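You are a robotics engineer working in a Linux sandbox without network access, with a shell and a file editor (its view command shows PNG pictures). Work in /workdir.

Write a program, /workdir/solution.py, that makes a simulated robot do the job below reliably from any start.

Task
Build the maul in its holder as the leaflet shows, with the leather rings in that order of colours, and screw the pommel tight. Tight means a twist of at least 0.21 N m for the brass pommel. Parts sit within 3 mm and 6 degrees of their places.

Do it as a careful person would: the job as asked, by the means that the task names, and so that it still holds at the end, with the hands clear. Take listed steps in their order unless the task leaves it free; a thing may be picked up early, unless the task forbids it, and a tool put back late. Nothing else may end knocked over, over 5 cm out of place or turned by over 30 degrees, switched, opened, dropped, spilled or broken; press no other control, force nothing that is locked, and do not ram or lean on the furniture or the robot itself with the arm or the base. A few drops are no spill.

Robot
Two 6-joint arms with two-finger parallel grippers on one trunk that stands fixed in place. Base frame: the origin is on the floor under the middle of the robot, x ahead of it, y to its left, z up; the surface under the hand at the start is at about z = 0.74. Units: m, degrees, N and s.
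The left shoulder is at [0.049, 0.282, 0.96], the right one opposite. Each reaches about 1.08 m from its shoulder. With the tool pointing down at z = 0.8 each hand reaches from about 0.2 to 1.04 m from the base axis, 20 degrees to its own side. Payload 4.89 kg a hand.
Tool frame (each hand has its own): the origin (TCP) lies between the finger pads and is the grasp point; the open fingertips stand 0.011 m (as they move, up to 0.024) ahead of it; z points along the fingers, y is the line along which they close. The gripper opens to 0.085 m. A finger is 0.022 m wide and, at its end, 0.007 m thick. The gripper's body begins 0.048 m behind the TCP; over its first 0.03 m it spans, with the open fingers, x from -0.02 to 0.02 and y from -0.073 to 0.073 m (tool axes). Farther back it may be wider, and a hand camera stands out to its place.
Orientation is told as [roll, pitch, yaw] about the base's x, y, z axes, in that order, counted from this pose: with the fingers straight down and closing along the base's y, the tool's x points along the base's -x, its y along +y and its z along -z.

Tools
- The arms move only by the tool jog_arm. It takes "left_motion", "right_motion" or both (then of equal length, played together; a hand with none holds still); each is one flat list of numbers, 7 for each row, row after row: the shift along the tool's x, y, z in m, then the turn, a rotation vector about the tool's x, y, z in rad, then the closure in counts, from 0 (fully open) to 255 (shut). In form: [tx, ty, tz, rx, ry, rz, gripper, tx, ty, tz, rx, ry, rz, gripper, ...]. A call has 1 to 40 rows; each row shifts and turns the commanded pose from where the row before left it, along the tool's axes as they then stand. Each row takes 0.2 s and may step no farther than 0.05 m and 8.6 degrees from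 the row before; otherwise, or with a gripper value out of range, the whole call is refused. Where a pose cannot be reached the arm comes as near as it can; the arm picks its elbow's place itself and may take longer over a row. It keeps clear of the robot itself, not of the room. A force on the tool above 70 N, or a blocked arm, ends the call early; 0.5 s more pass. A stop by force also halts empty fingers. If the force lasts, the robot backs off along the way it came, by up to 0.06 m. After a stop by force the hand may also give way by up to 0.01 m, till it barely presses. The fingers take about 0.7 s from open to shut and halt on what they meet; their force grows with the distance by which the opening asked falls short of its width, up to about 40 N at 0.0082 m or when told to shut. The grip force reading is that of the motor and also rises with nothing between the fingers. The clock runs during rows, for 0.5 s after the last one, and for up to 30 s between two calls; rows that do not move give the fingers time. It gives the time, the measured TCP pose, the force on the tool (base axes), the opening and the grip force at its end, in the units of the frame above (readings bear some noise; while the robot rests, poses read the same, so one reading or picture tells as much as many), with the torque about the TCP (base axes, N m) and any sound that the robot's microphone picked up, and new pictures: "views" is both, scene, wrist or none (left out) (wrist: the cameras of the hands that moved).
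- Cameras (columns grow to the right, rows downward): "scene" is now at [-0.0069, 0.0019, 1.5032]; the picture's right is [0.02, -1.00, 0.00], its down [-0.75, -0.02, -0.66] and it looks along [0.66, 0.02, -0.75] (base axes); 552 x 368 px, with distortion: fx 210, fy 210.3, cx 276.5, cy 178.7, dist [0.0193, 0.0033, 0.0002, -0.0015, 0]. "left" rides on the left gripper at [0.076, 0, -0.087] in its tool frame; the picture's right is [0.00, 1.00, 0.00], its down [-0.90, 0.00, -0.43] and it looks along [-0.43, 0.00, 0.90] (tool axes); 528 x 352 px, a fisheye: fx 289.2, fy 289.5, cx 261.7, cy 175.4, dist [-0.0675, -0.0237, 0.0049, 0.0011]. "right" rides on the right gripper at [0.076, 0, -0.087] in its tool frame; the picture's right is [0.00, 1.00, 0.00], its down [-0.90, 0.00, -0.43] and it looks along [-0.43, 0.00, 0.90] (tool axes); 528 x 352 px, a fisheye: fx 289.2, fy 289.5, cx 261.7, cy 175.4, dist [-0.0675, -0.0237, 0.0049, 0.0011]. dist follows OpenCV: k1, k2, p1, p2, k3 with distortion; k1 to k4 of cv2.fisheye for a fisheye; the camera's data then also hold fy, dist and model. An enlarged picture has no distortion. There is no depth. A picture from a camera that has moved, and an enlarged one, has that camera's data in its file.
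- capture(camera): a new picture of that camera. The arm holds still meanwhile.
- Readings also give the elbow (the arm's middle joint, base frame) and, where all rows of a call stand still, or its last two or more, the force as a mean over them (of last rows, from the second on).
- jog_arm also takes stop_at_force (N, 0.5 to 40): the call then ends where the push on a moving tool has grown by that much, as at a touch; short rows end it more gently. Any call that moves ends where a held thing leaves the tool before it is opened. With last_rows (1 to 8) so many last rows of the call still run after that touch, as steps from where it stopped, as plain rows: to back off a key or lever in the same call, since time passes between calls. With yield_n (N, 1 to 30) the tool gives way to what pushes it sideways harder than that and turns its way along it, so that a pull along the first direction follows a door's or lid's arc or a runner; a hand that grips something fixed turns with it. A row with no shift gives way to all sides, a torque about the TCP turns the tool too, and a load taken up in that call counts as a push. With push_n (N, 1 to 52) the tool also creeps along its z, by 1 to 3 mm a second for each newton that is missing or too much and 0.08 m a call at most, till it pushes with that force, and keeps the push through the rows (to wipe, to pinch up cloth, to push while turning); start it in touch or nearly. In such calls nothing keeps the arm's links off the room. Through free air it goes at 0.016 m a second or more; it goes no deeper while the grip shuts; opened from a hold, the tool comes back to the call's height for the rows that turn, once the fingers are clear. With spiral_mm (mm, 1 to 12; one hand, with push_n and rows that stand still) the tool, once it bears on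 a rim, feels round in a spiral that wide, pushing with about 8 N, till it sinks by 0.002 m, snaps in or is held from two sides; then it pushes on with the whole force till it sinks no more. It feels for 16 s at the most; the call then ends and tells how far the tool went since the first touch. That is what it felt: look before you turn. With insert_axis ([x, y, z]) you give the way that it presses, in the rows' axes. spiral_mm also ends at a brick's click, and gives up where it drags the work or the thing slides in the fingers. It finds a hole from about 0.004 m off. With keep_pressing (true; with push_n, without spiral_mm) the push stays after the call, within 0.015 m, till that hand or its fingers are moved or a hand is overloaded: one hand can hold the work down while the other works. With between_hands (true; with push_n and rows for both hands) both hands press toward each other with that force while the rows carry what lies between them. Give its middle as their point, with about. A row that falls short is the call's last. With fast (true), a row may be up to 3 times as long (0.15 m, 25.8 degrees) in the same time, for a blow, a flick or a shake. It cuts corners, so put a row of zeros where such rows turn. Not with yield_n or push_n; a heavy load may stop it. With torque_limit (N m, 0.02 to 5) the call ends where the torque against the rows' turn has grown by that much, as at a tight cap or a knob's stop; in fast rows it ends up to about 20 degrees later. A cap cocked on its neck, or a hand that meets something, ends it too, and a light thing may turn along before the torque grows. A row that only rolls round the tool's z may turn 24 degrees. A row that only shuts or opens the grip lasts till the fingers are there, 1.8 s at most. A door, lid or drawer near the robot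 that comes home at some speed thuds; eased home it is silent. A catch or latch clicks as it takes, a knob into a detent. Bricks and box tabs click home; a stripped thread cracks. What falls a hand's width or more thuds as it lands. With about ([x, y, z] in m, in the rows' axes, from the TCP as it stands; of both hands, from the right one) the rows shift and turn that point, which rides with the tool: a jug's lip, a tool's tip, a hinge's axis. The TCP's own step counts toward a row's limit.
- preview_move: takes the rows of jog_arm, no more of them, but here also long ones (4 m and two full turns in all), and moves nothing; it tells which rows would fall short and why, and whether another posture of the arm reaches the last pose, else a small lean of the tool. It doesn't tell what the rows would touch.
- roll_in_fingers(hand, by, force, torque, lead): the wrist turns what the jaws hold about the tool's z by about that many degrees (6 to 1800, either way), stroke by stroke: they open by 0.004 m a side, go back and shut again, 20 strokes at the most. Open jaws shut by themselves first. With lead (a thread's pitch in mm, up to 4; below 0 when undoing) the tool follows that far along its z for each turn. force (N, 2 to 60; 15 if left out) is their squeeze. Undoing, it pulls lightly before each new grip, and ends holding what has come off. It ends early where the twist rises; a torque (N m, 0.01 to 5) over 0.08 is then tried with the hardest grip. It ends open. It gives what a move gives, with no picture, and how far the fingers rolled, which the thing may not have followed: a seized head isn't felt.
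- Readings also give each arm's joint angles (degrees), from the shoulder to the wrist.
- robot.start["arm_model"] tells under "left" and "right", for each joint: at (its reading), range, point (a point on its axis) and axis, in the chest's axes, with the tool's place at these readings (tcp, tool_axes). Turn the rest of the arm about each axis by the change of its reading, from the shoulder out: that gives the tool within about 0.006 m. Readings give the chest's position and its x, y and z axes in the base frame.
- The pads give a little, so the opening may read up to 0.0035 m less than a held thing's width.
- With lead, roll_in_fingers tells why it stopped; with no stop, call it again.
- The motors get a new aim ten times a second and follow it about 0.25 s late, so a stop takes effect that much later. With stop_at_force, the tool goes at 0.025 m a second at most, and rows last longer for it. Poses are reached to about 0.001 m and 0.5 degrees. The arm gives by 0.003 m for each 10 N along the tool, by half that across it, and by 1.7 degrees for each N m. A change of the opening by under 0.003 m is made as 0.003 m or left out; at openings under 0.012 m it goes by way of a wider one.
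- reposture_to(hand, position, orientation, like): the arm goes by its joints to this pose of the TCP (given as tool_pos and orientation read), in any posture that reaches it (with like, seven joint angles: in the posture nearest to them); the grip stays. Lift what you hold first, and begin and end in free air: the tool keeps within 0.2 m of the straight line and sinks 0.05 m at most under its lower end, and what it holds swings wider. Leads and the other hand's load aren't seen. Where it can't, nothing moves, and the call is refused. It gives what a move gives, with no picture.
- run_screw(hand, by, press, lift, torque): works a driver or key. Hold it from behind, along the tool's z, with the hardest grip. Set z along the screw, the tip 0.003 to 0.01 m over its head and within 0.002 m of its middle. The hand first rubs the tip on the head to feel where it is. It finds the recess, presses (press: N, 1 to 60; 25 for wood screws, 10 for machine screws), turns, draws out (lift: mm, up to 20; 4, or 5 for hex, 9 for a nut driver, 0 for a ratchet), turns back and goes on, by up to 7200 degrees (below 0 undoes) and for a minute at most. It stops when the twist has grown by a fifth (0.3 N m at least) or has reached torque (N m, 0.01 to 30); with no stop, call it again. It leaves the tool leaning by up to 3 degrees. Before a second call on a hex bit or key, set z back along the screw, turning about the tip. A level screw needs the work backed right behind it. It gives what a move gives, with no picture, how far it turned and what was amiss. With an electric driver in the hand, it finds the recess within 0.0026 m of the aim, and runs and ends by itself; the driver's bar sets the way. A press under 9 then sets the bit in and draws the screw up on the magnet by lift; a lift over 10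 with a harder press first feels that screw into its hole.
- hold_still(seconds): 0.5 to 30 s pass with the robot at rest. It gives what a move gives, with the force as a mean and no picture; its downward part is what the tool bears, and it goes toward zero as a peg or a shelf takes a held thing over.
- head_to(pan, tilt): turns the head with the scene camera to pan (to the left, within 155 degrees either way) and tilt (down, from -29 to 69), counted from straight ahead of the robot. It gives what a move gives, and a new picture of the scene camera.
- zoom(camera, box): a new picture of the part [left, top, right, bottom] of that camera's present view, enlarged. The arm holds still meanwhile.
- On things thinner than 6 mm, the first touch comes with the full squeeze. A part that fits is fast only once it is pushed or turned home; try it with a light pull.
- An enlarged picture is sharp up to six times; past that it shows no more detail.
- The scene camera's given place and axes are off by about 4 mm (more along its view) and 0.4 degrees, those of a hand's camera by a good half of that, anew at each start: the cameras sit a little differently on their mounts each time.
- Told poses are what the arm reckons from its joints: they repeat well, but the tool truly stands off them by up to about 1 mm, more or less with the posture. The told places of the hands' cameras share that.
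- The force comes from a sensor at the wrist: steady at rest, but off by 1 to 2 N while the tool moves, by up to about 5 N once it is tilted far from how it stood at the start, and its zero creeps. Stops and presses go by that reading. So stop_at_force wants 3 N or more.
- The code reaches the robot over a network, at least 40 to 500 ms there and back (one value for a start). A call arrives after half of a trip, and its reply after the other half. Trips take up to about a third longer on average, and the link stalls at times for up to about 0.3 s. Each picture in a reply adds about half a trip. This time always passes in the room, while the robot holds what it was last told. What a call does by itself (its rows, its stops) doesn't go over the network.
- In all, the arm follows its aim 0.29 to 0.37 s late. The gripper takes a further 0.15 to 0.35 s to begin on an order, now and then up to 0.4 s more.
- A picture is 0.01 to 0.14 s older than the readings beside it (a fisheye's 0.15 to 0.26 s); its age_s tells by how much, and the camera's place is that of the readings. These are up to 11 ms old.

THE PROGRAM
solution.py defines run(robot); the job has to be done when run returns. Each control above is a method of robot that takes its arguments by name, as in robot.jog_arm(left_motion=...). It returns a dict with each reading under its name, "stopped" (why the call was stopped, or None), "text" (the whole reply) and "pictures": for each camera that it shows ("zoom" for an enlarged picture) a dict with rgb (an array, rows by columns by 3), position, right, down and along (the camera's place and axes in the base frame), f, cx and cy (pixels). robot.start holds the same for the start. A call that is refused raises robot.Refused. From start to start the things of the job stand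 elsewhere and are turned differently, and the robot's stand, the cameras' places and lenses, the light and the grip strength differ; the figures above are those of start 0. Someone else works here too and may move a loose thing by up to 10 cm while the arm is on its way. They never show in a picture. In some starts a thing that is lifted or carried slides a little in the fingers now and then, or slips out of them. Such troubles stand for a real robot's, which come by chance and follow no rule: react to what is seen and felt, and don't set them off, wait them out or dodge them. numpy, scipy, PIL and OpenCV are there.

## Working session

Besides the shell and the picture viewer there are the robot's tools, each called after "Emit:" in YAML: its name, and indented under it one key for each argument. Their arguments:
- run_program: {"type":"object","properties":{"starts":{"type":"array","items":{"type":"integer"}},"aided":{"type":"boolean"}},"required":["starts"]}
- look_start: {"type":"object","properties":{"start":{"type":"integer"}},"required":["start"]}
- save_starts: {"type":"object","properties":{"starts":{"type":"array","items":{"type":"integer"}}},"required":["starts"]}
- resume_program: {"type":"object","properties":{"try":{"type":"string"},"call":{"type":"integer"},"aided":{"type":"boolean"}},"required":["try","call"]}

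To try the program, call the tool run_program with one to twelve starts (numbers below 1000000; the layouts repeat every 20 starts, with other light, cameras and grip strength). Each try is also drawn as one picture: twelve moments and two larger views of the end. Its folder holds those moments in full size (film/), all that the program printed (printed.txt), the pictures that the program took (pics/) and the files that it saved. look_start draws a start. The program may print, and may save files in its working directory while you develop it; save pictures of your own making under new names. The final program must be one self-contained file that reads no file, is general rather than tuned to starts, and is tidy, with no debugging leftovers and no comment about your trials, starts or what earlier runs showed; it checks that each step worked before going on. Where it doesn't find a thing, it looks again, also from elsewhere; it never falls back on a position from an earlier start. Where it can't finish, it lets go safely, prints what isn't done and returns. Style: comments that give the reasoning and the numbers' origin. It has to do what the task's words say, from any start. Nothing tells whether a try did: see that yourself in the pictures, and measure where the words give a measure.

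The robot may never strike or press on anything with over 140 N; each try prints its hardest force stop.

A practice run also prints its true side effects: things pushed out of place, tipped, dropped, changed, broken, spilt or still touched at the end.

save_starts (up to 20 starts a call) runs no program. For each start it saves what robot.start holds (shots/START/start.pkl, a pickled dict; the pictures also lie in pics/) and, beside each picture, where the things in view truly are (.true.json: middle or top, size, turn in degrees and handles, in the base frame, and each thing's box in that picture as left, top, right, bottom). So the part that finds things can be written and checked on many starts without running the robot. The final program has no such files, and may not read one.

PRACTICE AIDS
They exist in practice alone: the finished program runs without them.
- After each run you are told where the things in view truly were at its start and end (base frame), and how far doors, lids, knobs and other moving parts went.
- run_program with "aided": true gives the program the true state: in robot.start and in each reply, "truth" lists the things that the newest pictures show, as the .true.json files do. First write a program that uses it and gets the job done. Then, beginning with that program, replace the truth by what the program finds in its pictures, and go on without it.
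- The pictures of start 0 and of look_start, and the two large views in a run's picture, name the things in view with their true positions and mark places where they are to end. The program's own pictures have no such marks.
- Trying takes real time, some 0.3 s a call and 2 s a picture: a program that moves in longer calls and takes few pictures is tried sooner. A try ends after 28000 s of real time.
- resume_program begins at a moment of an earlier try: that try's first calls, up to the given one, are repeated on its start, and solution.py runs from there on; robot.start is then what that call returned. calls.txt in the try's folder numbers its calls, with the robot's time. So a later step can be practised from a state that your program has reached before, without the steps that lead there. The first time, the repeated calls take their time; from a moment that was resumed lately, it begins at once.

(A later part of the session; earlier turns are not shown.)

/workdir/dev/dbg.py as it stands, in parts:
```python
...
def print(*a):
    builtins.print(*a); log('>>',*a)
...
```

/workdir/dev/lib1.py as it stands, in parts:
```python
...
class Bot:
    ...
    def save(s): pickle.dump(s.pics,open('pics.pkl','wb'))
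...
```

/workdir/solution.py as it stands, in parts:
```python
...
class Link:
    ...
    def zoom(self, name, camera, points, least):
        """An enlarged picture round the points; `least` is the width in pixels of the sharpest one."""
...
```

```bash
cd /workdir && for s in 45 47; do echo == $s; grep -n -A26 -- "-- set_rod" runs/043_start$s/log.txt | cut -c1-200 | head -30; done
```

```text
== 45
42:-- set_rod right
43-#32 60.7 jog_ r [602.8  30.4 950.8] [-0.2, 0.0, 45.7] F [-0.2, -0.5, -2.1] T [0.07, -0.03, -0.01] w 0.0099 30.3   
44-   fit016 other sup 0.99 at [603.39  29.21 786.53] d [ 0.26  0.1  -0.08] rot [ 0.   -0.    0.24]
45-   fit017 other sup 0.95 at [601.58  29.97 752.  ] d [-0.87  0.72  0.  ] rot [0. 0. 0.]
46-#34 65.8 jog_ r [601.3  31.2 916. ] [-0.2, 0.0, 45.8] F [0.0, -0.5, -1.8] T [0.07, -0.01, 0.01] w 0.0099 31.4 {'stop_at_force': 4.0} stopped in row 19 (right hand): FORCE 
47-#35 68.3 jog_ r [601.5  31.3 996.2] [-0.2, 0.0, 45.8] F [-0.1, -0.2, -0.4] T [0.01, -0.01, -0.02] w 0.0403 0.1   
48--- is_on_rod left
49-#36 72.0 jog_ l [516.7 115.  981.4] [0.1, -35.9, -45.2] F [-0.9, 1.0, 0.3] T [-0.16, -0.04, -0.05] w 0.0752 0.0   
50-   fit018 other sup 0.88 at [602.08  28.71 951.37] d [-0.37 -0.53  0.37] rot [0. 0. 0.]
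51--- take head
52-#38 75.2 jog_ l [365.1 203.7 877.8] [0.2, -36.2, -90.4] F [-1.9, -0.6, -0.8] T [-0.06, -0.2, 0.11] w 0.0684 0.0   
53-   fit019 head sup 0.62 at [365.83 199.28 739.03] d [ 0.81  0.12 -0.97] rot [0. 0. 0.]
54-   fit020 head sup 0.62 at [365.83 199.28 739.03] d [ 0.81  0.12 -0.97] rot [0. 0. 0.]
55-   fit021 head sup 0.22 at [365.8  199.75 751.98] d [ 0.77  0.58 -0.02] rot [0. 0. 0.]
56-   fit022 head sup 0.21 at [365.78 199.78 763.52] d [0.75 0.62 0.52] rot [0. 0. 0.]
57-   fit023 head sup 0.18 at [357.94 208.46 747.23] d [-2.23  9.3  -0.99] rot [ 0.28 -0.82  1.08]
58-   fit024 head sup 0.23 at [361.6  201.74 745.25] d [ 0.78  5.   -2.98] rot [-0.32 -4.1  10.31]
59-   fit025 head sup 0.38 at [365.94 200.11 742.99] d [ 3.34  5.15 -5.24] rot [ 2.81 -1.68 15.4 ]
60-   fit026 head sup 0.74 at [366.07 199.26 738.57] d [ 1.05  4.94 -9.66] rot [ 9.41 -0.12  3.47]
61-   fit027 head sup 0.33 at [366.08 200.03 742.94] d [-1.37  5.07 -5.29] rot [ 2.65  1.7  -9.34]
62-   fit028 head sup 0.20 at [370.32 201.92 745.55] d [ 1.1   5.18 -2.68] rot [-0.81  4.14 -5.03]
63-   fit029 head sup 0.20 at [373.29 208.31 746.7 ] d [ 3.42  9.14 -1.52] rot [-0.01  0.89  2.71]
64-   fit030 head sup 0.20 at [372.47 211.51 747.57] d [ 3.25  9.92 -0.65] rot [-2.76  0.36  5.76]
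65-   fit031 head sup 0.24 at [368.44 208.84 744.59] d [ 0.99  5.47 -3.63] rot [-4.2   2.79  1.61]
66-   fit032 head sup 0.29 at [367.15 204.63 744.96] d [ 2.12  0.62 -3.27] rot [-2.93 -0.67 -8.96]
67-   fit033 head sup 0.24 at [364.83 205.37 745.86] d [ 2.23  2.   -2.37] rot [ -2.31  -0.99 -18.96]
68-   fit034 head sup 0.17 at [358.61 209.8  747.42] d [-2.21  8.21 -0.8 ] rot [-1.89 -0.85 11.98]
== 47
40:-- set_rod right
41-#28 54.5 jog_ r [649.7 -70.  949.6] [0.2, -0.1, 72.3] F [0.26, -0.76, -2.58] T [0.24, 0.04, -0.01] w 0.0099 39.8   
42-   fit019 other sup 0.91 at [649.09 -69.81 787.09] d [ 0.19 -0.27  1.09] rot [-0.   -0.   -0.15]
43-   fit020 other sup 0.97 at [650.36 -69.62 752.  ] d [0.87 0.16 0.  ] rot [0. 0. 0.]
44-#30 59.9 jog_ r [651.  -70.2 915.5] [0.2, -0.1, 72.3] F [1.5, -2.1, -2.5] T [0.32, 0.2, 0.02] w 0.0099 39.6 {'stop_at_force': 4.0} stopped in row 19 (right hand): FORCE 
45-#31 62.6 jog_ r [651.1 -70.3 997. ] [0.2, -0.1, 72.3] F [0.4, -1.4, -0.5] T [0.2, 0.07, -0.01] w 0.04 0.1   
46--- is_on_rod left
47-#32 66.7 jog_ l [562.7  15.  980.9] [-0.1, -36.0, -45.0] F [1.5, 0.0, 0.6] T [-0.02, 0.25, -0.03] w 0.0752 0.1   
48-   fit021 other sup 0.85 at [649.94 -70.36 950.81] d [ 0.45 -0.58 -0.19] rot [0. 0. 0.]
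49--- take head
50-#34 70.1 jog_ l [673.8  98.3 878.2] [-0.2, -36.0, -45.0] F [0.6, 0.0, 1.7] T [0.05, 0.19, 0.04] w 0.068 0.2   
51-   fit022 head sup 0.71 at [678.94  95.21 739.64] d [ 2.51  0.35 -0.36] rot [0. 0. 0.]
52-#36 75.6 jog_ l [676.2  98.9 792.8] [-0.2, -36.0, -44.9] F [1.2, -0.2, 1.4] T [0.05, 0.24, 0.02] w 0.068 0.0 {'stop_at_force': 6.0}  
53-   fit023 head sup 0.74 at [678.7   95.24 739.95] d [-0.02 -0.18 -0.05] rot [0. 0. 0.]
54-#38 78.8 jog_ l [676.2  98.9 792.8] [-0.2, -36.0, -44.9] F [1.19, -0.36, 1.48] T [0.08, 0.29, 0.02] w 0.0528 39.3   
55-#39 80.4 jog_ l [676.1  98.8 832.9] [0.6, -36.0, -45.4] F [1.7, -0.2, -0.6] T [0.02, 0.27, -0.03] w 0.0528 39.7   
56--- thread left
57-#40 83.8 jog_ r [ 519.3 -439.5 1120.2] [0.0, 0.1, 0.0] F [1.0, -1.4, 0.0] T [0.22, 0.17, 0.0] w 0.04 0.1   
58-#41 87.8 jog_ l [ 647.4  -66.5 1039.6] [0.0, -36.1, -45.1] F [1.6, -0.5, -0.56] T [0.0, 0.21, -0.01] w 0.0528 39.2   
59-#42 91.8 jog_ r [ 564.2 -154.9  981.6] [0.0, -35.7, 45.0] F [-0.6, 0.4, -0.7] T [0.0, -0.07, -0.06] w 0.0752 0.1   
60-   fit024 head sup 0.79 at [650.32 -68.84 987.19] d [0.24 0.99 0.29] rot [-0.01 -0.01 -0.  ]
61-   fit025 other sup 0.78 at [652.33 -68.49 950.91] d [ 2.84  1.29 -0.09] rot [0. 0. 0.]
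62-   fit026 head sup 0.87 at [650.83 -70.02 986.76] d [ 1.13 -0.58 -0.43] rot [0. 0. 0.]
63-   fit027 other sup 0.81 at [649.24 -69.3  952.44] d [-0.25  0.48  1.44] rot [0. 0. 0.]
64-#45 105.1 jog_ l [648.4 -67.6 818. ] [-0.1, -36.1, -45.1] F [0.4, 0.1, 1.8] T [-0.05, 0.15, 0.05] w 0.0528 39.7 {'stop_at_force': 5.0} stopped in row 21 (left hand): FORCE 
65-#46 108.5 jog_ l [563.8  15.  980.8] [0.0, -36.2, -45.0] F [1.4, 0.3, 1.1] T [-0.02, 0.24, -0.02] w 0.0685 0.0   
66--- take ferrule
```

```bash
cd /workdir && cat > dev/peek.py <<'E'
import numpy as np
from PIL import Image
def run(robot):
    s=robot.start
    for k in s:
        if k.startswith(('left','right','time')) and 'joint' not in k and 'elbow' not in k: print(k,s[k])
    for cam in ('scene','left','right'):
        r=robot.capture(camera=cam)
        Image.fromarray(r['pictures'][cam]['rgb']).save(f'peek_{cam}.png')
        for t in r.get('truth') or []:
            if cam=='scene' and ('rod' in str(t.get('name')) or 'head' in str(t.get('name'))): print(t)
    r=robot.zoom(camera='scene',box=[180,90,380,223])
    Image.fromarray(r['pictures']['zoom']['rgb']).save('peek_zoom.png')
E
cp dev/peek.py solution.py; cat dev/slides.py | head -30
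```

```text
import sys,glob,re,numpy as np
for f in sorted(sum([glob.glob(f'/workdir/runs/{p}*/log.txt') for p in sys.argv[1:]],[])):
    stage=''; out=[]
    for l in open(f):
        if l.startswith('--'): stage=l.split()[1]; first=True
        m=re.match(r'\s+fit(\d+) (\w+) sup (\S+) at \[(.*?)\] d \[(.*?)\] rot \[(.*?)\]',l)
        if m and stage in('thread','set_rod') and m[2]!='other' and first:
            first=False; d=np.array(m[5].split(),float); r=np.array(m[6].split(),float)
            if abs(d[2])>1.8 or np.hypot(*r[:2])>1.5 or float(m[3])<0.7: out.append(f'{m[1]}{m[2]} s{m[3]} d{d.round(1)} r{r.round(1)}')
        if 'left the tool' in l and l[0]=='#' or 'heard' in l: out.append(l.split()[0]+' '+l[-70:].strip())
    print(f.split('/')[-2],out)
```

Emit:
resume_program:
  try: "042_start45"
  call: 32
  aided: true

```text
start 45: the program ran to its end; ended at 63 s after 4 calls; force stops 0; side effects: maul core is still touched; picture: runs/044_start45/film.png
truly, at the start (base frame, m): core rod middle [0.457, -0.082, 0.84], turned -151.0 degrees; maul head middle [0.365, 0.201, 0.771], turned 30.0 degrees; brass ferrule middle [0.721, -0.164, 0.746], turned -128.0 degrees; leather ring middle [0.722, 0.037, 0.745], turned -18.0 degrees; leather ring middle [0.694, 0.103, 0.745], turned 121.0 degrees; leather ring middle [0.439, 0.012, 0.745], turned 11.0 degrees; leather ring middle [0.582, 0.273, 0.745], turned 13.0 degrees; leather ring middle [0.721, -0.247, 0.745], turned -119.0 degrees; leather ring middle [0.616, 0.146, 0.745], turned 160.0 degrees; leather ring middle [0.491, -0.161, 0.745], turned -69.0 degrees; leather ring middle [0.626, -0.216, 0.745], turned 61.0 degrees; leather ring middle [0.554, -0.113, 0.745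], turned -15.0 degrees; brass pommel middle [0.494, 0.004, 0.752], turned 11.0 degrees; silver concho middle [0.655, 0.332, 0.762], turned 90.0 degrees; pony jaw middle [0.508, -0.389, 0.831], turned -90.0 degrees; leather rosette middle [0.655, 0.394, 0.759], turned -90.0 degrees
truly, at the end (base frame, m): core rod middle [0.58, 0.007, 0.852], turned -147.0 degrees; maul head middle [0.365, 0.201, 0.771], turned 30.0 degrees; brass ferrule middle [0.721, -0.164, 0.746], turned -128.0 degrees; leather ring middle [0.722, 0.037, 0.745], turned -18.0 degrees; leather ring middle [0.694, 0.103, 0.745], turned 121.0 degrees; leather ring middle [0.439, 0.012, 0.745], turned 11.0 degrees; leather ring middle [0.582, 0.273, 0.745], turned 13.0 degrees; leather ring middle [0.721, -0.247, 0.745], turned -119.0 degrees; leather ring middle [0.616, 0.146, 0.745], turned 160.0 degrees; leather ring middle [0.491, -0.161, 0.745], turned -69.0 degrees; leather ring middle [0.626, -0.216, 0.745], turned 61.0 degrees; leather ring middle [0.554, -0.113, 0.745], turned -15.0 degrees; brass pommel middle [0.494, 0.004, 0.752], turned 11.0 degrees; maul leaflet middle [0.873, 0.017, 0.873], turned -92.0 degrees; silver concho middle [0.655, 0.332, 0.762], turned 90.0 degrees; leather rosette middle [0.655, 0.394, 0.759], turned -90.0 degrees
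time_s 61.3
left_tool_pos [0.52, 0.4404, 1.1196]
left_orientation [-0.1, 0.0, 0.1]
left_wrist_force [-0.5, -0.3, 0.3]
left_ft_torque [0.04, -0.06, -0.02]
left_grip_width 0.0851
left_finger_force 0.0
right_tool_pos [0.6026, 0.0298, 0.9502]
right_orientation [-0.3, 0.1, 45.6]
right_wrist_force [-1.1, -0.5, 0.1]
right_ft_torque [0.05, -0.17, 0.0]
right_grip_width 0.0095
right_finger_force 30.9
{'name': 'core rod', 'centre': [0.58, 0.007, 0.852], 'size': [0.042, 0.036, 0.199], 'yaw': -147.0, 'tilt': 22, 'foot_top_z': [0.75, 0.953]}
{'name': 'maul head', 'centre': [0.365, 0.201, 0.771], 'size': [0.054, 0.054, 0.062], 'yaw': 30.0, 'tilt': 0, 'foot_top_z': [0.74, 0.802]}
```

Emit:
resume_program:
  try: "042_start45"
  call: 31
  aided: true

```text
start 45: the program ran to its end; ended at 60 s after 4 calls; force stops 0; side effects: maul core is still touched; picture: runs/045_start45/film.png
truly, at the start (base frame, m): core rod middle [0.457, -0.082, 0.84], turned -151.0 degrees; maul head middle [0.365, 0.201, 0.771], turned 30.0 degrees; brass ferrule middle [0.721, -0.164, 0.746], turned -128.0 degrees; leather ring middle [0.722, 0.037, 0.745], turned -18.0 degrees; leather ring middle [0.694, 0.103, 0.745], turned 121.0 degrees; leather ring middle [0.439, 0.012, 0.745], turned 11.0 degrees; leather ring middle [0.582, 0.273, 0.745], turned 13.0 degrees; leather ring middle [0.721, -0.247, 0.745], turned -119.0 degrees; leather ring middle [0.616, 0.146, 0.745], turned 160.0 degrees; leather ring middle [0.491, -0.161, 0.745], turned -69.0 degrees; leather ring middle [0.626, -0.216, 0.745], turned 61.0 degrees; leather ring middle [0.554, -0.113, 0.745], turned -15.0 degrees; brass pommel middle [0.494, 0.004, 0.752], turned 11.0 degrees; silver concho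 middle [0.655, 0.332, 0.762], turned 90.0 degrees; pony jaw middle [0.508, -0.389, 0.831], turned -90.0 degrees; leather rosette middle [0.655, 0.394, 0.759], turned -90.0 degrees
truly, at the end (base frame, m): core rod middle [0.458, -0.083, 0.84], turned -147.0 degrees; maul head middle [0.365, 0.201, 0.771], turned 30.0 degrees; brass ferrule middle [0.721, -0.164, 0.746], turned -128.0 degrees; leather ring middle [0.722, 0.037, 0.745], turned -18.0 degrees; leather ring middle [0.694, 0.103, 0.745], turned 121.0 degrees; leather ring middle [0.439, 0.012, 0.745], turned 11.0 degrees; leather ring middle [0.582, 0.273, 0.745], turned 13.0 degrees; leather ring middle [0.721, -0.247, 0.745], turned -119.0 degrees; leather ring middle [0.616, 0.146, 0.745], turned 160.0 degrees; leather ring middle [0.491, -0.161, 0.745], turned -69.0 degrees; leather ring middle [0.626, -0.216, 0.745], turned 61.0 degrees; leather ring middle [0.554, -0.113, 0.745], turned -15.0 degrees; brass pommel middle [0.494, 0.004, 0.752], turned 11.0 degrees; pony jaw middle [0.43, -0.389, 0.831], turned -90.0 degrees; pony jaw middle [0.508, -0.389, 0.831], turned -90.0 degrees; spacer block middle [0.352, -0.395, 0.793], turned -90.0 degrees
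time_s 58.8
left_tool_pos [0.5201, 0.4403, 1.1195]
left_orientation [-0.1, 0.0, 0.1]
left_wrist_force [-0.8, -0.4, 0.5]
left_ft_torque [0.05, -0.1, -0.01]
left_grip_width 0.0851
left_finger_force 0.0
right_tool_pos [0.459, -0.0825, 0.9439]
right_orientation [0.2, 0.2, 45.0]
right_wrist_force [-0.6, 0.0, 2.0]
right_ft_torque [0.01, 0.01, -0.01]
right_grip_width 0.0095
right_finger_force 30.8
{'name': 'core rod', 'centre': [0.458, -0.083, 0.84], 'size': [0.042, 0.036, 0.199], 'yaw': -147.0, 'tilt': 0, 'foot_top_z': [0.74, 0.939]}
{'name': 'maul head', 'centre': [0.365, 0.201, 0.771], 'size': [0.054, 0.054, 0.062], 'yaw': 30.0, 'tilt': 0, 'foot_top_z': [0.74, 0.802]}
```

```bash
cd /workdir && sed -n 1,250p src/g_job.py
```

```text
# ---- The job ----------------------------------------------------------------------------------------
ABOVE_TIP = 0.036                     # from here a hand's own camera sees the rod's tip past its load
POMMEL_DROP = 0.004                   # the pommel's thread begins this far up its bore
TIGHT = 0.21                          # N m, as the task asks; the wrist's sensor is good to about 0.02
WRIST_END = 165.0                     # the last joint's stops are at 175 degrees


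class Job:
    def __init__(self, robot):
        self.link = Link(robot)
        self.arms = [Arm(self.link, "left"), Arm(self.link, "right")]
        self.bench = Bench()
        self.head_camera, self.first_view = None, None
        self.obstacles = False        # mask of what is in the way, in pictures like the first view
        self.drift = np.zeros(3)      # what the head camera's places are off by
        self.refuted = []             # sightings that a closer look did not bear out, or that no hand can get to
        self.tried = []               # the grips tried in this step
        self.taken_from = None        # the pose in which the load can be put back; None once it must stay
        self.over_seat = False        # whether the part of this step has been over its seat

    @property
    def step(self):
        return len(self.bench.built)

    @property
    def tip(self):
        return self.bench.holder.place + Z * ROD_LENGTH

    def other(self, arm):
        return self.arms[arm is self.arms[0]]

    # -- Moving about
    def park(self, arm):
        goal = park_pose(arm)
        if not arm.is_at(goal):
            route = self.bench.room is not None and self.bench.route(arm, goal, self.other(arm), arm.opening)
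            # Without a map: straight up is always free, and 1.04 m is above the rod and the leaflets.
            arm.follow(route or [raised(arm.pose, max(0.0, 1.04 - arm.position[2])), goal])

    def travel(self, arm, goal, opening=None):
        width, other = opening or arm.opening, self.other(arm)
        route = self.bench.route(arm, goal, other, width)
        if route is None and other.load is None:
            self.park(other)
            route = self.bench.route(arm, goal, other, width)
        if route is None:
            raise Trouble(f"the {arm.name} arm has no free way")
        arm.follow(route, opening)

    def hover(self, arm, pose, height, opening=None):
        """Go to a height above a pose, with the other arm out of the way of coming down to it."""
        joints, other = arm.solve(pose, arm.joints), self.other(arm)
        if joints is None or other.distance(arm.spheres(joints, 0.085)) < 0.01:
            self.park(other)
        self.travel(arm, raised(pose, height), opening)

    def post(self, arm):
        """Where a hand stands to watch the rod from the side."""
        yaw = station_yaw(arm)
        return np.array([*(self.tip + Z * 0.03 - heading(yaw) * 0.12), yaw, LEAN])

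    def watch(self, arm):
        if not arm.is_at(self.post(arm)) or arm.opening < 0.06:
            self.travel(arm, self.post(arm), 0.075)

    # -- Finding things
    def head_view(self, points):
        view = self.link.zoom("scene", self.head_camera, points, 92)        # 552 / 6: sharp up to six times
        view.position = view.position + self.drift
        return view

    def scan(self, kinds):
        """Sightings by the head camera, in two enlarged halves of the bench."""
        seen = []
        for ys in ((AREA[2], 0.02), (-0.02, AREA[3])):
            view = self.head_view(block(AREA[:2], (ys[0] - 0.04, ys[1] + 0.04), (TABLE, TABLE + 0.07)))
            seen += sightings(view, kinds, (*AREA[:2], *ys))
        return seen

    def search(self, kinds):
        """Sightings by the hands' cameras from above, one quarter of the bench after another."""
        for x, arm in itertools.product((0.72, 0.46), self.arms):
            arm.follow([np.array([x - 0.04, 0.2 * arm.side, 1.1, 0, 0])], 0.085)
            area = (x - 0.2, x + 0.2, *sorted((-0.03 * arm.side, 0.42 * arm.side)))
            view = arm.look(block(area[:2], area[2:], [TABLE]))
            self.park(arm)
            yield sightings(view, kinds, area)

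    def find_holder(self):
        """Find the socket and measure it from close by. That also tells how far off the head camera is."""
        self.head_camera = View(self.link.call("head_to", pan=0, tilt=50)["pictures"]["scene"])
        from_head = self.scan({"holder"})
        for seen in itertools.chain([from_head], self.search({"holder"})):
            for guess, arm in itertools.product(best_sightings(seen, ["holder"] * 2), self.arms):
                arm.follow([np.array([*(guess.place + Z * 0.29), station_yaw(arm), 0])], 0.075)     # above all else
                holder = fitted(arm.look(guess.place + circle(SOCKET_WIDTH + 0.06, 0.005)), guess, 0.028)
                self.park(arm)
                if holder.support > SURE:
                    self.bench.holder, self.drift = holder, (holder.place - guess.place) * (seen is from_head)
                    return
        raise Trouble("the holder was not found")

    def survey(self):
        """Find the loose parts, and map whatever else stands on the bench."""
        bench, wanted = self.bench, ORDER[self.step:]
        fixed = [bench.holder, *bench.built]
        for arm in self.arms:
            self.park(arm)
        wide = self.head_view(np.vstack([block((0.28, 0.95), (-0.62, 0.62), [TABLE]), [0.95, 0, TABLE + 0.3]]))
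        seen = []
        for more in itertools.chain([self.scan(set(wanted))], self.search(set(wanted))):
            seen += [part for part in more if span(part.place, bench.holder.place) > SOCKET_WIDTH / 2]
            # What lies in the midst of other things is likely a drawing, or belongs to another kit.
            crowded, rated = clutter(wide, seen + fixed) | self.obstacles, []
            for part in seen:
                doubts = int(sample(crowded, wide.project(part.place))) + any(
                    old.kind == part.kind and span(old.place, part.place) < 0.008 for old in self.refuted)
                rated.append(replace(part, support=part.support - 0.3 * doubts))
            bench.loose = best_sightings(rated, wanted)
            sure = [part for part in bench.loose if part.support > SURE]
            if len(sure) == len(wanted):
                break
        if self.first_view and wanted[0] not in [part.kind for part in sure]:
            guesses = self.guesses(wide, new_edges(wide, self.first_view, sure + bench.built))
            bench.loose += [replace(part, support=SURE - 0.04 * (1 + rank)) for rank, part in enumerate(guesses)]
        self.first_view = self.first_view or wide
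        # What was once in the way stays on the map, or a wrong guess could cut a hole in it.
        self.obstacles = self.obstacles | clutter(wide, bench.loose + fixed)
        bench.room = room_map(wide, self.obstacles)

    def guesses(self, view, new):
        """Where the next part may be if it is not standing on the table, the likeliest place first."""
        guess, holder = Part(ORDER[self.step], np.zeros(3), np.eye(3)), self.bench.holder
        if guess.kind == "rod":
            # Standing on the holder it looks much as if it lay pointing away, so a hand first looks from above.
            rod = fallen_rod(view, new)
            return [guess.resting(rod.middle, TABLE + LEVELS[-1]), rod] if rod else []
        # Where the bench has changed, and then where the maul hides it from the head camera.
        behind = holder.place + np.outer((0.055, 0.09, 0.125), heading(yaw_of(holder.place - view.position)))
        return [guess.resting(spot) for spot in (*spots(view, new, 0.03), *behind)]

    # -- Taking a part and putting it down
    def measure(self, arm, part, anyhow):
        """A loose part as the hand over it sees it; None if it is not there. `anyhow`: it may lie in any way."""
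        kind, guessed = part.kind, part.support <= SURE
        if kind == "rod" and not part.upright:                  # see fallen_rod
            return replace(part, support=1.0)
        size, height = SIZE[kind][0] + (0.05 if guessed else 0.03), part.cylinders()[0][2]
        view = arm.look(part.middle + lathe((size, -height / 2), (size, height / 2)))
        reach = 0.02 if guessed else 0.012
        seen = fitted(view, part, reach, arm.fingers())
        if anyhow and (guessed or seen.support < 0.8):          # one that lies as expected has 0.8 or more
            best = max((fitted(view, way, reach, arm.fingers()) for way in ways_to_lie(part)),
                       key=lambda way: way.support)
            seen = best if best.support > max(seen.support + 0.08, CHANCE) else seen
        colour = np.median(sample(view.colours(), view.project(seen.place + top_face(kind) @ seen.axes.T)), axis=0)
        if kind in RINGS and max(RINGS, key=lambda ring: likeness(colour, ring)) != kind:
            return None
        return replace(seen, support=1.0) if seen.support > (CHANCE if guessed else 0.5) else None

    def choose_grip(self, kind):
        depth = self.tip[2] - self.bench.seat(self.step)[2]
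        if kind == "pommel":
            tilts = {0.0: 0.0}                         # it is turned by the last joint
        elif kind == "rod":
            tilts = {0.0: 0.01, 18.0: 0.0}             # tilted any more, the camera loses sight of its foot
        else:                                          # upright, a low part would have to slide the last of the way
            tilts = {0.0: 0.0, LEAN: 0.09 if kind == "head" else 0.012 if depth > 0.064 else -0.005}
        for arm, part, pose in self.bench.grips(self.arms, kind, tilts, self.tried)[:20]:
            if self.bench.route(arm, raised(pose, HOVER), None, spread(kind)):
                self.tried.append(pose)
                return arm, part, pose
        self.refuted += [part for part in self.bench.loose if part.kind == kind]
        raise Trouble(f"no {NAME[kind]} was found within reach")

    def reach_round(self, arm, part, pose):
        """Bring the open fingers down round a part; gives it as it is seen there, or None after going up again."""
        goal = pose[:3]
        stopped = arm.feel([(goal + Z * (HOVER - 0.015), 0.02), (goal + Z * 0.004, 0.04), (goal, 0.002)], 6.0)
        if arm.position[2] - goal[2] < 0.003:
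            if stopped:                                # it was the table
                arm.follow([raised(arm.pose, 0.003)])
            seen = self.measure(arm, part, anyhow=False)        # someone may have moved it meanwhile
            if seen and span(seen.middle, part.middle) < 0.004:
                return seen
        arm.follow([raised(arm.pose, goal[2] + HOVER - arm.position[2])])
        return None

    def take(self, kind):
        """Grip a part of this kind, however it lies, and lift it; gives the arm that holds it."""
        loose = self.bench.loose
        for _ in range(10):
            arm, part, pose = self.choose_grip(kind)
            self.hover(arm, pose, HOVER, spread(kind))
            seen = self.measure(arm, part, anyhow=True)
            loose.remove(part)
            if seen is None:
                self.refuted.append(part)
                if part.support > SURE:
                    raise Trouble(f"the {NAME[kind]} is no longer where it was seen")
                continue
            loose[:] = [other for other in loose if other.support > SURE or other.kind != kind]
            as_planned = seen.axes[:, 2] @ part.axes[:, 2] > PLUMB and span(seen.middle, part.middle) < 0.012
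            correction = grip_pose(seen, *pose[3:]) - grip_pose(part, *pose[3:])
            between = as_planned and self.reach_round(arm, seen, pose + correction)
            if between:
                arm.grip(between)
                self.taken_from = arm.pose
                if not arm.holds():
                    raise Trouble(f"the grip missed the {NAME[kind]}")
                arm.follow([raised(arm.pose, LIFT)])
                return arm
            loose.append(seen)
        raise Trouble(f"no hand got round the {NAME[kind]}")

    def let_go(self, arm, then=()):
        """Open the fingers and draw them straight up, until they are above what they held and the rod in it."""
        top = np.vstack(arm.carried.solids())[:, 2].max()
        if span(arm.position, self.tip) < 0.05:
            top = max(top, self.tip[2])
        opening, arm.load = min(max(arm.opening + 0.004, spread(arm.load.kind)), 0.085), None
        arm.follow([raised(arm.pose, max(0.02, top + 0.045 - arm.position[2])), *then], opening)

    def set_down(self, arm, pose):
        """Lower the load until it is felt to rest on the table, and let go of it."""
        self.hover(arm, pose, LIFT)
        arm.feel([(pose[:3] - Z * 0.012, 0.0015)], 4.0)         # slowly all the way: it may have slid in the fingers
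        self.bench.loose.append(arm.carried.settled().resting(arm.carried.middle))
        self.let_go(arm)

    def fetch(self, kind):
        """Take a part upright. One that has fallen over is first stood up again, a quarter turn at a time."""
        for _ in range(5):
            arm = self.take(kind)
            if arm.carried.upright:
                return arm
            # Where there was no room for a tilted grip, this only takes the part to a place that has it.
            poses = self.bench.free_poses(arm, arm.pose[4] + righting(arm.carried, *arm.pose[3:]))
            self.set_down(arm, next((pose for pose in poses[:20] if self.bench.route(
                arm, raised(pose, LIFT), None, arm.opening)), self.taken_from))
        raise Trouble(f"the {NAME[kind]} could not be stood up")

    # -- The rod
    def set_rod(self, arm):
        holder = self.bench.holder
        # A hexagon fits every 60 degrees: take the turn that is nearest to the hand's usual one.
        twist = yaw_of((holder.axes @ arm.carried.axes.T)[:, 0]) + arm.pose[3]
        yaw = station_yaw(arm) + (twist - station_yaw(arm) + 30) % 60 - 30
        above = holder.place + Z * (SOCKET_DEPTH + 0.008)
        self.travel(arm, arm.pose_for(above + Z * 0.015, yaw))
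```

Emit:
resume_program:
  try: "042_start47"
  call: 42
  aided: true

```text
start 47: the program ran to its end; ended at 95 s after 4 calls; force stops 0; side effects: maul head is still touched; picture: runs/046_start47/film.png
truly, at the start (base frame, m): core rod middle [0.685, -0.199, 0.84], turned 62.0 degrees; maul head middle [0.678, 0.096, 0.771], turned -78.0 degrees; brass ferrule middle [0.753, -0.098, 0.746], turned 3.0 degrees; leather ring middle [0.489, -0.312, 0.745], turned 61.0 degrees; leather ring middle [0.765, 0.056, 0.745], turned 89.0 degrees; leather ring middle [0.424, -0.135, 0.745], turned -69.0 degrees; leather ring middle [0.571, 0.03, 0.745], turned 178.0 degrees; leather ring middle [0.563, -0.366, 0.745], turned -159.0 degrees; leather ring middle [0.579, -0.174, 0.745], turned -97.0 degrees; leather ring middle [0.531, -0.105, 0.745], turned 69.0 degrees; leather ring middle [0.742, -0.265, 0.745], turned 144.0 degrees; leather ring middle [0.59, 0.103, 0.745], turned -149.0 degrees; brass pommel middle [0.502, -0.181, 0.752], turned 113.0 degrees; pony jaw middle [0.558, -0.489, 0.831], turned -90.0 degrees; pony jaw middle [0.48, -0.489, 0.831], turned -90.0 degrees; spacer block middle [0.402, -0.495, 0.793], turned -90.0 degrees
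truly, at the end (base frame, m): core rod middle [0.65, -0.07, 0.852], turned 89.0 degrees; maul head middle [0.649, -0.069, 1.017], turned -78.0 degrees; brass ferrule middle [0.753, -0.098, 0.746], turned 3.0 degrees; leather ring middle [0.489, -0.312, 0.745], turned 61.0 degrees; leather ring middle [0.765, 0.056, 0.745], turned 89.0 degrees; leather ring middle [0.424, -0.135, 0.745], turned -69.0 degrees; leather ring middle [0.571, 0.03, 0.745], turned 178.0 degrees; leather ring middle [0.563, -0.366, 0.745], turned -159.0 degrees; leather ring middle [0.579, -0.174, 0.745], turned -97.0 degrees; leather ring middle [0.531, -0.105, 0.745], turned 69.0 degrees; leather ring middle [0.742, -0.265, 0.745], turned 144.0 degrees; leather ring middle [0.59, 0.103, 0.745], turned -149.0 degrees; brass pommel middle [0.502, -0.181, 0.752], turned 113.0 degrees; maul leaflet middle [0.928, -0.135, 0.873], turned -90.0 degrees; pony jaw middle [0.558, -0.489, 0.831], turned -90.0 degrees; pony jaw middle [0.48, -0.489, 0.831], turned -90.0 degrees
time_s 92.4
left_tool_pos [0.6458, -0.0657, 1.0394]
left_orientation [0.1, -36.0, -45.1]
left_wrist_force [0.8, 0.1, -0.7]
left_ft_torque [0.0, 0.17, 0.02]
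left_grip_width 0.0528
left_finger_force 39.0
right_tool_pos [0.5644, -0.1544, 0.9811]
right_orientation [-0.1, -35.8, 45.3]
right_wrist_force [-0.4, 0.4, -0.2]
right_ft_torque [-0.03, -0.01, -0.03]
right_grip_width 0.0752
right_finger_force 0.1
{'name': 'core rod', 'centre': [0.65, -0.07, 0.852], 'size': [0.042, 0.036, 0.199], 'yaw': 89.0, 'tilt': 0, 'foot_top_z': [0.752, 0.951]}
{'name': 'maul head', 'centre': [0.649, -0.069, 1.017], 'size': [0.054, 0.054, 0.062], 'yaw': -78.0, 'tilt': 0, 'foot_top_z': [0.986, 1.048]}
```

Emit:
resume_program:
  try: "042_start47"
  call: 62
  aided: true

```text
start 47: the program ran to its end; ended at 145 s after 4 calls; force stops 0; side effects: maul head is still touched; picture: runs/047_start47/film.png
truly, at the start (base frame, m): core rod middle [0.685, -0.199, 0.84], turned 62.0 degrees; maul head middle [0.678, 0.096, 0.771], turned -78.0 degrees; brass ferrule middle [0.753, -0.098, 0.746], turned 3.0 degrees; leather ring middle [0.489, -0.312, 0.745], turned 61.0 degrees; leather ring middle [0.765, 0.056, 0.745], turned 89.0 degrees; leather ring middle [0.424, -0.135, 0.745], turned -69.0 degrees; leather ring middle [0.571, 0.03, 0.745], turned 178.0 degrees; leather ring middle [0.563, -0.366, 0.745], turned -159.0 degrees; leather ring middle [0.579, -0.174, 0.745], turned -97.0 degrees; leather ring middle [0.531, -0.105, 0.745], turned 69.0 degrees; leather ring middle [0.742, -0.265, 0.745], turned 144.0 degrees; leather ring middle [0.59, 0.103, 0.745], turned -149.0 degrees; brass pommel middle [0.502, -0.181, 0.752], turned 113.0 degrees; pony jaw middle [0.558, -0.489, 0.831], turned -90.0 degrees; pony jaw middle [0.48, -0.489, 0.831], turned -90.0 degrees; spacer block middle [0.402, -0.495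, 0.793], turned -90.0 degrees
truly, at the end (base frame, m): core rod middle [0.65, -0.07, 0.852], turned 89.0 degrees; maul head middle [0.649, -0.068, 1.018], turned -48.0 degrees; brass ferrule middle [0.753, -0.098, 0.746], turned 3.0 degrees; leather ring middle [0.489, -0.312, 0.745], turned 61.0 degrees; leather ring middle [0.765, 0.056, 0.745], turned 89.0 degrees; leather ring middle [0.424, -0.135, 0.745], turned -69.0 degrees; leather ring middle [0.571, 0.03, 0.745], turned 178.0 degrees; leather ring middle [0.563, -0.366, 0.745], turned -159.0 degrees; leather ring middle [0.579, -0.174, 0.745], turned -97.0 degrees; leather ring middle [0.531, -0.105, 0.745], turned 69.0 degrees; leather ring middle [0.742, -0.265, 0.745], turned 144.0 degrees; leather ring middle [0.59, 0.103, 0.745], turned -149.0 degrees; brass pommel middle [0.502, -0.181, 0.752], turned 113.0 degrees; maul leaflet middle [0.928, -0.135, 0.873], turned -90.0 degrees; pony jaw middle [0.558, -0.489, 0.831], turned -90.0 degrees; pony jaw middle [0.48, -0.489, 0.831], turned -90.0 degrees
time_s 142.9
left_tool_pos [0.6461, -0.0649, 1.0405]
left_orientation [-0.3, -35.8, -45.0]
left_wrist_force [0.8, 1.2, -0.2]
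left_ft_torque [-0.12, 0.21, -0.05]
left_grip_width 0.054
left_finger_force 38.9
right_tool_pos [0.5644, -0.1542, 0.9814]
right_orientation [-0.1, -35.9, 45.3]
right_wrist_force [-0.7, 0.0, -0.4]
right_ft_torque [0.02, -0.04, -0.03]
right_grip_width 0.0752
right_finger_force 0.1
{'name': 'core rod', 'centre': [0.65, -0.07, 0.852], 'size': [0.042, 0.036, 0.199], 'yaw': 89.0, 'tilt': 0, 'foot_top_z': [0.752, 0.951]}
{'name': 'maul head', 'centre': [0.649, -0.068, 1.018], 'size': [0.054, 0.054, 0.062], 'yaw': -48.0, 'tilt': 0, 'foot_top_z': [0.987, 1.049]}
```

```bash
cd /workdir && cat src/d_arm.py | sed -n 1,175p
```

```text
# ---- An arm with its hand and camera --------------------------------------------------------------
class Link:
    """The line to the robot; it keeps the newest readings."""

    def __init__(self, robot):
        self.robot, self.readings = robot, dict(robot.start)

    def call(self, tool, **arguments):
        try:
            reply = getattr(self.robot, tool)(**arguments)
        except self.robot.Refused as refusal:
            raise Trouble(f"{tool} was refused: {refusal}") from None
        self.readings.update(reply)
        return reply

    def zoom(self, name, camera, points, least):
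        """An enlarged picture round the points; `least` is the width in pixels of the sharpest one."""
        pixels = camera.project(np.asarray(points))
        half = np.minimum(np.maximum(np.ptp(pixels, axis=0), least) / 2, camera.size / 2)
        middle = np.clip((pixels.min(0) + pixels.max(0)) / 2, half, camera.size - half)
        box = [int(round(v)) for v in (*(middle - half), *(middle + half))]
        return View(self.call("zoom", camera=name, box=box)["pictures"]["zoom"])


def stations(poses, step):
    """Poses along straight lines, no farther apart than `step` and 8 degrees (a row may turn 8.6)."""
    for a, b in zip(poses, poses[1:]):
        n = max(1, int(np.ceil(max(np.linalg.norm((b - a)[:3]) / step, np.linalg.norm((b - a)[3:]) / 8))))
        yield from (a + (b - a) * k / n for k in range(1, n + 1))


class Arm:
    def __init__(self, link, name):
        self.link, self.name, self.side = link, name, 1 if name == "left" else -1
        self.closure, self.aim, self.aim_axes = 0, self.position, self.axes
        self.load = None                          # the part in the fingers, in the tool's axes
        self.camera = View(link.readings["pictures"][name])
        self.mount = (self.camera.position - self.position) @ self.axes, self.camera.axes @ self.axes
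        self.camera_error = np.zeros(3)           # in the camera's own axes
        model = link.readings["arm_model"][name]
        chest, chest_axes = np.array(link.readings["chest position"]), np.array(link.readings["chest axes"])
        self.real = [k for k, axis in enumerate(model["axis"]) if any(axis)]    # one entry is a blank
        self.rest, self.limits = (np.array(model[key])[self.real] for key in ("at", "range"))
        self.pivots = chest + np.array(model["point"])[self.real] @ chest_axes
        self.hinges = unit(np.array(model["axis"])[self.real] @ chest_axes)
        self.rest_tool, self.rest_yaw = (self.position, self.axes), self.reading("orientation")[2]

    def reading(self, key):
        return np.array(self.link.readings[f"{self.name}_{key}"], float)

    @property
    def position(self):
        return self.reading("tool_pos")

    @property
    def axes(self):
        roll, pitch, yaw = self.reading("orientation")
        return tool_axes(yaw, -pitch, roll)

    @property
    def pose(self):
        _, pitch, yaw = self.reading("orientation")
        return np.array([*self.position, yaw + 360 * round((self.wound(self.joints) - yaw) / 360), -pitch])

    def wound(self, joints):
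        """Roughly the hand's yaw, counted on past half a turn, so that the joints unwind the right way."""
        return self.rest_yaw + (joints - self.rest) @ self.hinges[:, 2]

    def is_at(self, pose):
        return np.all(np.abs(self.pose - pose) < [0.005, 0.005, 0.005, 1, 1])

    @property
    def wrist(self):
        """The last joint's angle, counted about the tool's z; the two arms count it opposite ways."""
        return self.joints[5] * np.sign(self.hinges[5] @ self.rest_tool[1][:, 2])

    @property
    def opening(self):
        return float(self.reading("grip_width"))

    @property
    def twist(self):
        """The torque with which the hand turns about its z."""
        return float(-self.reading("ft_torque") @ self.axes[:, 2])

    @property
    def joints(self):
        return self.reading("joint angles")[self.real]

    @property
    def carried(self):
        return Part(self.load.kind, self.position + self.axes @ self.load.place, self.axes @ self.load.axes)

    def note_load(self, part):
        self.load = Part(part.kind, (part.place - self.position) @ self.axes, self.axes.T @ part.axes)

    def grip(self, part):
        """Shut the fingers on a part with their full force, which they have from 8.2 mm short of its width."""
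        self.jog([], grip_width(part.kind) - 0.009)
        axis, closing = part.axes[:, 2], self.axes[:, 1]
        # The pads turn its axis square to the line along which they close.
        square = turn(np.cross(closing, axis), np.degrees(axis @ closing)) @ part.axes
        self.note_load(replace(part, axes=square))

    def holds(self):
        """Whether the fingers still stand as far apart as their load is wide (the pads give by 3.5 mm)."""
        return self.load is not None and -0.0045 < self.opening - grip_width(self.load.kind) < 0.002

    def pose_for(self, place, yaw):
        """The pose that holds the load upright at a place."""
        up = self.load.axes[:, 2]
        tilt = np.degrees(np.arctan2(-up[0], -up[2]))
        return np.array([*(place - tool_axes(yaw, tilt) @ self.load.place), yaw, tilt])

    def free_length(self):
        """How far the rod may stand up through the load before it meets the gripper's body or the box on it."""
        lengths = np.arange(0, 0.25, 0.001)
        x, _, z = (self.load.place + lengths[:, None] * self.load.axes[:, 2]).T
        meets = (z < -0.045) & (x > -0.028) | (z < -0.081) & (x > -0.06)
        return lengths[np.argmax(meets)] if meets.any() else np.inf

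    def chain(self, joints):
        """The joints' pivots and axes and the tool's place and axes, for these joint angles."""
        steps = Rotation.from_rotvec(np.radians(joints - self.rest)[:, None] * self.hinges).as_matrix()
        turned, moved, pivots, hinges = np.eye(3), np.zeros(3), [], []
        for pivot, hinge, step in zip(self.pivots, self.hinges, steps):
            pivots.append(turned @ pivot + moved)
            hinges.append(turned @ hinge)
            turned, moved = turned @ step, moved + turned @ (pivot - step @ pivot)
        return np.array(pivots), np.array(hinges), turned @ self.rest_tool[0] + moved, turned @ self.rest_tool[1]

    def solve(self, pose, joints):
        """Joint angles for a pose, by Newton steps from the given ones; None if it is out of easy reach."""
        goal, behind = tool_axes(*pose[3:]), pose[3] - self.wound(joints)
        if abs(behind) > 60:
            joints = joints + np.eye(6)[5] * behind * self.hinges[5, 2]
        for _ in range(25):
            pivots, hinges, position, axes = self.chain(joints)
            error = np.append(pose[:3] - position, Rotation.from_matrix(goal @ axes.T).as_rotvec())
            if np.abs(error).max() < 5e-4:
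                # Keep off the stops, a stretched elbow and a straight wrist: the arm loses its way there.
                inside = np.all((joints > self.limits[:, 0] + 6) & (joints < self.limits[:, 1] - 6))
                return joints if inside and joints[2] > 14 and 20 < joints[4] < 160 else None
            jacobian = np.hstack([np.cross(hinges, position - pivots), hinges]).T
            step = np.degrees(np.linalg.solve(jacobian.T @ jacobian + 1e-5 * np.eye(6), jacobian.T @ error))
            joints = joints + step * min(1, 25 / np.abs(step).max())
        return None

    def spheres(self, joints, opening):
        """Middles and radii of spheres that enclose the forearm, the hand and its load."""
        pivots, _, position, axes = self.chain(joints)
        tip, half = fingertip(opening), opening / 2
        finger = [(0.005, half + 0.003, tip - 0.006, 0.007), (-0.005, half + 0.003, tip - 0.006, 0.007),
                  (0, half + 0.006, tip - 0.02, 0.012), (0, half + 0.013, tip - 0.045, 0.018),
                  (0, 0.046, -0.068, 0.026)]
        hand = np.array([*finger, *[(x, -y, z, r) for x, y, z, r in finger],
                         (0, 0, -0.07, 0.025), (0, 0, -0.115, 0.04), (0, 0, -0.165, 0.042),    # body
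                         (-0.038, 0, -0.101, 0.026), (0.08, 0, -0.099, 0.026),                  # box, camera
                         (0, 0, -0.242, 0.062)])                                                # wrist
        if self.load:
            width, height = SIZE[self.load.kind]
            hand = np.vstack([hand, *[[*(self.load.place + self.load.axes[:, 2] * z), width / 2 if z < 0.07 else 0.01]
                                      for z in np.arange(min(width, height) / 2, height, 0.03)]])
        links = np.vstack([np.linspace(pivots[4], pivots[3], 3), np.linspace(pivots[3], pivots[2], 6)[1:]])
        return np.vstack([position + hand[:, :3] @ axes.T, links]), np.append(hand[:, 3], [0.06] * len(links))

    def distance(self, spheres):
        """How far spheres keep from this arm, less 10 mm for the error of the two arms' models."""
        middles, radii = self.spheres(self.joints, self.opening)
        return np.min(np.linalg.norm(spheres[0][:, None] - middles, axis=2) - spheres[1][:, None] - radii) - 0.01

    def jog(self, rows, opening=None, **options):
        """Play rows of shifts and turns, after bringing the fingers to an opening if one is given.

        A still row at the end lets the arm come to rest for a picture. Gives the reason of a stop.
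```

```bash
cd /workdir && cat src/f_plan.py
```

```text
# ---- Planning: which hand takes a part, and how it gets there ---------------------------------------
# Upright, the gripper's body meets the rod's tip 68 mm above the part. From this tilt on the rod
# passes beside the whole hand, so that the part can be led right down.
LEAN = 36.0
QUARTER = 45.0          # from this tilt one way to the same the other way, a lying part is stood up
HOVER = 0.085           # a part is measured from this far above its grip, clear of the tallest loose one
LIFT = 0.04             # parts are carried this low where there is room, so that a slip does no harm
SURE = 0.72             # a sighting with more support than this is a part, and not a guess


def spread(kind):
    """The opening with which the fingers come down round a part."""
    return grip_width(kind) + (0.03 if kind == "rod" else 0.014)


def grip_pose(part, yaw, tilt):
    """The pose for gripping a part, with the pads as far down it as they can go without touching the table."""
    axes, tip = tool_axes(yaw, tilt), fingertip(grip_width(part.kind))
    if not part.upright:
        # Tilted, a pad's corner hangs 8 mm lower than its end, so the pads go only just past the middle.
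        middle = part.place + part.axes[:, 2] * 0.06 if part.kind == "rod" else part.middle     # where it balances
        past = 0.008 if part.kind in ("rod", "head") else 0.003 if tilt else 0.005
        return np.array([*(middle + axes[:, 2] * (past - tip)), yaw, tilt])
    low = {"rod": ROD_LENGTH - 0.06, "head": 0.03, "pommel": 0.004}.get(part.kind, 0.002)
    corner = np.array([0.011 * (tilt > 0), 0, tip])
    # A tilted pad covers most of the part's height where the part's axis passes just ahead of its lowest corner.
    ahead = 0.0 if not tilt else 0.002 if tilt >= LEAN else 0.004
    return np.array([*(part.place + Z * low - heading(yaw) * ahead - axes @ corner), yaw, tilt])


def grip_yaws(part):
    """A part on end can be gripped from any side; any other only where the pads close across its level diameter."""
    if part.on_end:
        return np.arange(-120.0, 121.0, 15.0)
    return yaw_of(part.axes[:, 2]) + np.arange(-360, 361, 180)


def righting(part, yaw, tilt):
    """The change of the hand's tilt that stands a fallen part up, or lays an upturned one on its side; else 0."""
    lean = np.degrees(np.arctan2(part.axes[:, 2] @ heading(yaw), part.axes[2, 2]))
    ends = (0, 180, -180) if part.kind not in ONE_WAY_UP else (0,) if abs(lean) < 100 else (0, 90, -90, 270, -270)
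    return next((lean - end for end in ends if abs(tilt + lean - end) < QUARTER + 10), 0.0)


def station_yaw(arm):
    """At the holder each hand comes from its own side, so that the two cameras look at right angles."""
    return -45.0 * arm.side


def park_pose(arm):
    """High and to the side, where the head camera sees past the arm."""
    return np.array([0.52, 0.44 * arm.side, 1.12, 0.0, 0.0])


class Bench:
    """What is known to stand on the bench."""

    def __init__(self):
        self.holder, self.loose, self.built, self.room = None, [], [], None

    def seat(self, step):
        """Where the underside of the part of this step belongs."""
        below = FOOT_HEIGHT * (step > 0) + sum(SIZE[kind][1] for kind in ORDER[1:step])
        return self.holder.place + Z * below

    def clearance(self, spheres, but=None):
        """Distance of spheres from the known things, and from the room that unknown things may take up."""
        middles, radii = spheres
        known = min(np.min(thing.distance(middles) - radii)
                    for thing in [self.holder, *self.built, *self.loose] if thing is not but)
        unknown = ndimage.map_coordinates(self.room, ((middles - MAP_CORNER) / CELL).T, order=1, cval=1.0)
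        return np.array([known, np.min(unknown - radii)])

    def ease(self, arm, pose, opening, but=None):
        """How much room a hand has to come down to a pose, up to what it needs; -inf if it cannot."""
        joints = arm.solve(pose, arm.joints)
        if joints is None or arm.solve(raised(pose, HOVER), joints) is None:
            return -np.inf
        known, unknown = self.clearance(arm.spheres(joints, opening), but)
        # The map of unknown things errs on the safe side, so it weighs less than the known ones.
        return 3 * min(known, 0.012) + min(unknown, 0.015) if unknown > -0.035 else -np.inf

    def grips(self, arms, kind, tilts, tried):
        """Ways to grip a loose part of this kind, the best first: (arm, part, pose).

        `tilts` maps each tilt to what it is worth, in terms of ease. Grips like those `tried` rank lower.
        """
        ways = []
        for part, arm in itertools.product([part for part in self.loose if part.kind == kind], arms):
            merit = 0.1 * part.upright + min(part.support, SURE) - 0.01 * abs(part.place[1] - 0.3 * arm.side)
            # Where something stands beside a lying rod's balance point, it is gripped farther along.
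            shifts = (0, 0.03, 0.06, 0.09) if kind == "rod" and not part.upright else (0,)
            for yaw, tilt, shift in itertools.product(
                    grip_yaws(part), tilts if part.upright else (0.0, -QUARTER, QUARTER), shifts):
                worth = tilts[tilt] if part.upright else 0.02 * bool(righting(part, yaw, tilt)) - abs(tilt) / 9000
                pose = grip_pose(part, yaw, tilt) + [*(part.axes[:, 2] * shift), 0, 0]
                again = sum(span(pose, old) < 0.02 and np.abs(pose - old)[3:].max() < 20 for old in tried)
                score = self.ease(arm, pose, spread(kind), part) - abs(yaw - station_yaw(arm)) / 30000
                if score > -np.inf:
                    ways.append((score + merit + worth - 0.008 * again - 0.25 * shift, arm, part, pose))
        return [way[1:] for way in sorted(ways, key=lambda way: -way[0])]

    def free_poses(self, arm, tilt):
        """Poses for setting the load down at this tilt, with room to grip it again; the best first."""
        ways = []
        for spot, yaw in itertools.product(block(np.arange(0.42, 0.75, 0.06), np.arange(-0.3, 0.31, 0.06), [0]),
                                           np.arange(-120.0, 121.0, 30.0)):
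            axes = tool_axes(yaw, tilt)
            part = Part(arm.load.kind, np.zeros(3), axes @ arm.load.axes).resting(spot)
            pose = np.array([*(part.place - axes @ arm.load.place), yaw, tilt])
            ease = min(self.ease(arm, at, spread(part.kind) + 0.02) for at in (pose, grip_pose(part, yaw, -QUARTER)))
            ways.append((ease - 0.01 * span(spot, arm.position) - abs(yaw - arm.pose[3]) / 60000, pose))
        return [pose for score, pose in sorted(ways, key=lambda way: -way[0]) if score > 0]

    def route(self, arm, goal, other, opening):
        """Poses that lead to the goal, straight or round the holder at some height; None if no way is free."""
        start, goal = tuple(arm.pose), tuple(goal)

        def clearance(joints):
            spheres = arm.spheres(joints, opening)
            return np.minimum(self.clearance(spheres), [other.distance(spheres) if other else 1.0, 1.0])

        last = arm.solve(np.array(goal), arm.joints)
        if last is None or clearance(last)[0] < -0.005:
            return None
        # Nowhere may the hand come much nearer to things than it has to at its ends.
        least = np.min([clearance(arm.joints), clearance(last), [0.01, 0.0]], axis=0) - [0.003, 0.01]

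        @functools.cache
        def toll(a, b):
            """What a leg costs, as a length, for passing within 25 mm of things."""
            joints, total = arm.joints, 0.0
            for pose in stations(np.array([a, b]), 0.02) if a != b else ():
                joints = arm.solve(pose, joints)
                if joints is None or np.any((free := clearance(joints)) < least):
                    return np.inf
                total += np.maximum(0.025 - free, 0) @ [6, 2]
            return total

        def length(route):
            """With a load, a stretch counts for more the higher it is carried."""
            way = np.array(route)
            steps, height = np.diff(way[:, :3], axis=0), (way[1:, 2] + way[:-1, 2]) / 2 - TABLE
            return np.sum(np.linalg.norm(steps, axis=1) + 10 * bool(arm.load) * height * np.hypot(*steps.T[:2]))

        corners = [start, goal] + [self.holder.place + heading(a) * r for r in (0.12, 0.22) for a in range(0, 360, 45)]
        routes = [(start, goal)] + [
            (start, (*start[:2], low, *start[3:]), (*corner[:2], low, *goal[3:]), (*corner[:2], high, *goal[3:]),
             (*goal[:2], high, *goal[3:]), goal)
            for corner in corners for low in (start[2], *np.arange(0.84, 1.15, 0.05))
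            for high in np.arange(goal[2], 1.16, 0.05)]
        best, lowest = None, np.inf
        for rank, route in enumerate(sorted(routes, key=length)):
            cost = length(route)
            if cost >= lowest or best and rank > 120:
                break
            for a, b in zip(route, route[1:]):
                cost += toll(a, b) if cost < lowest else 0
            if cost < lowest:
                best, lowest = route, cost
        return best and [np.array(b) for a, b in zip(best, best[1:]) if a != b or b is goal]
```

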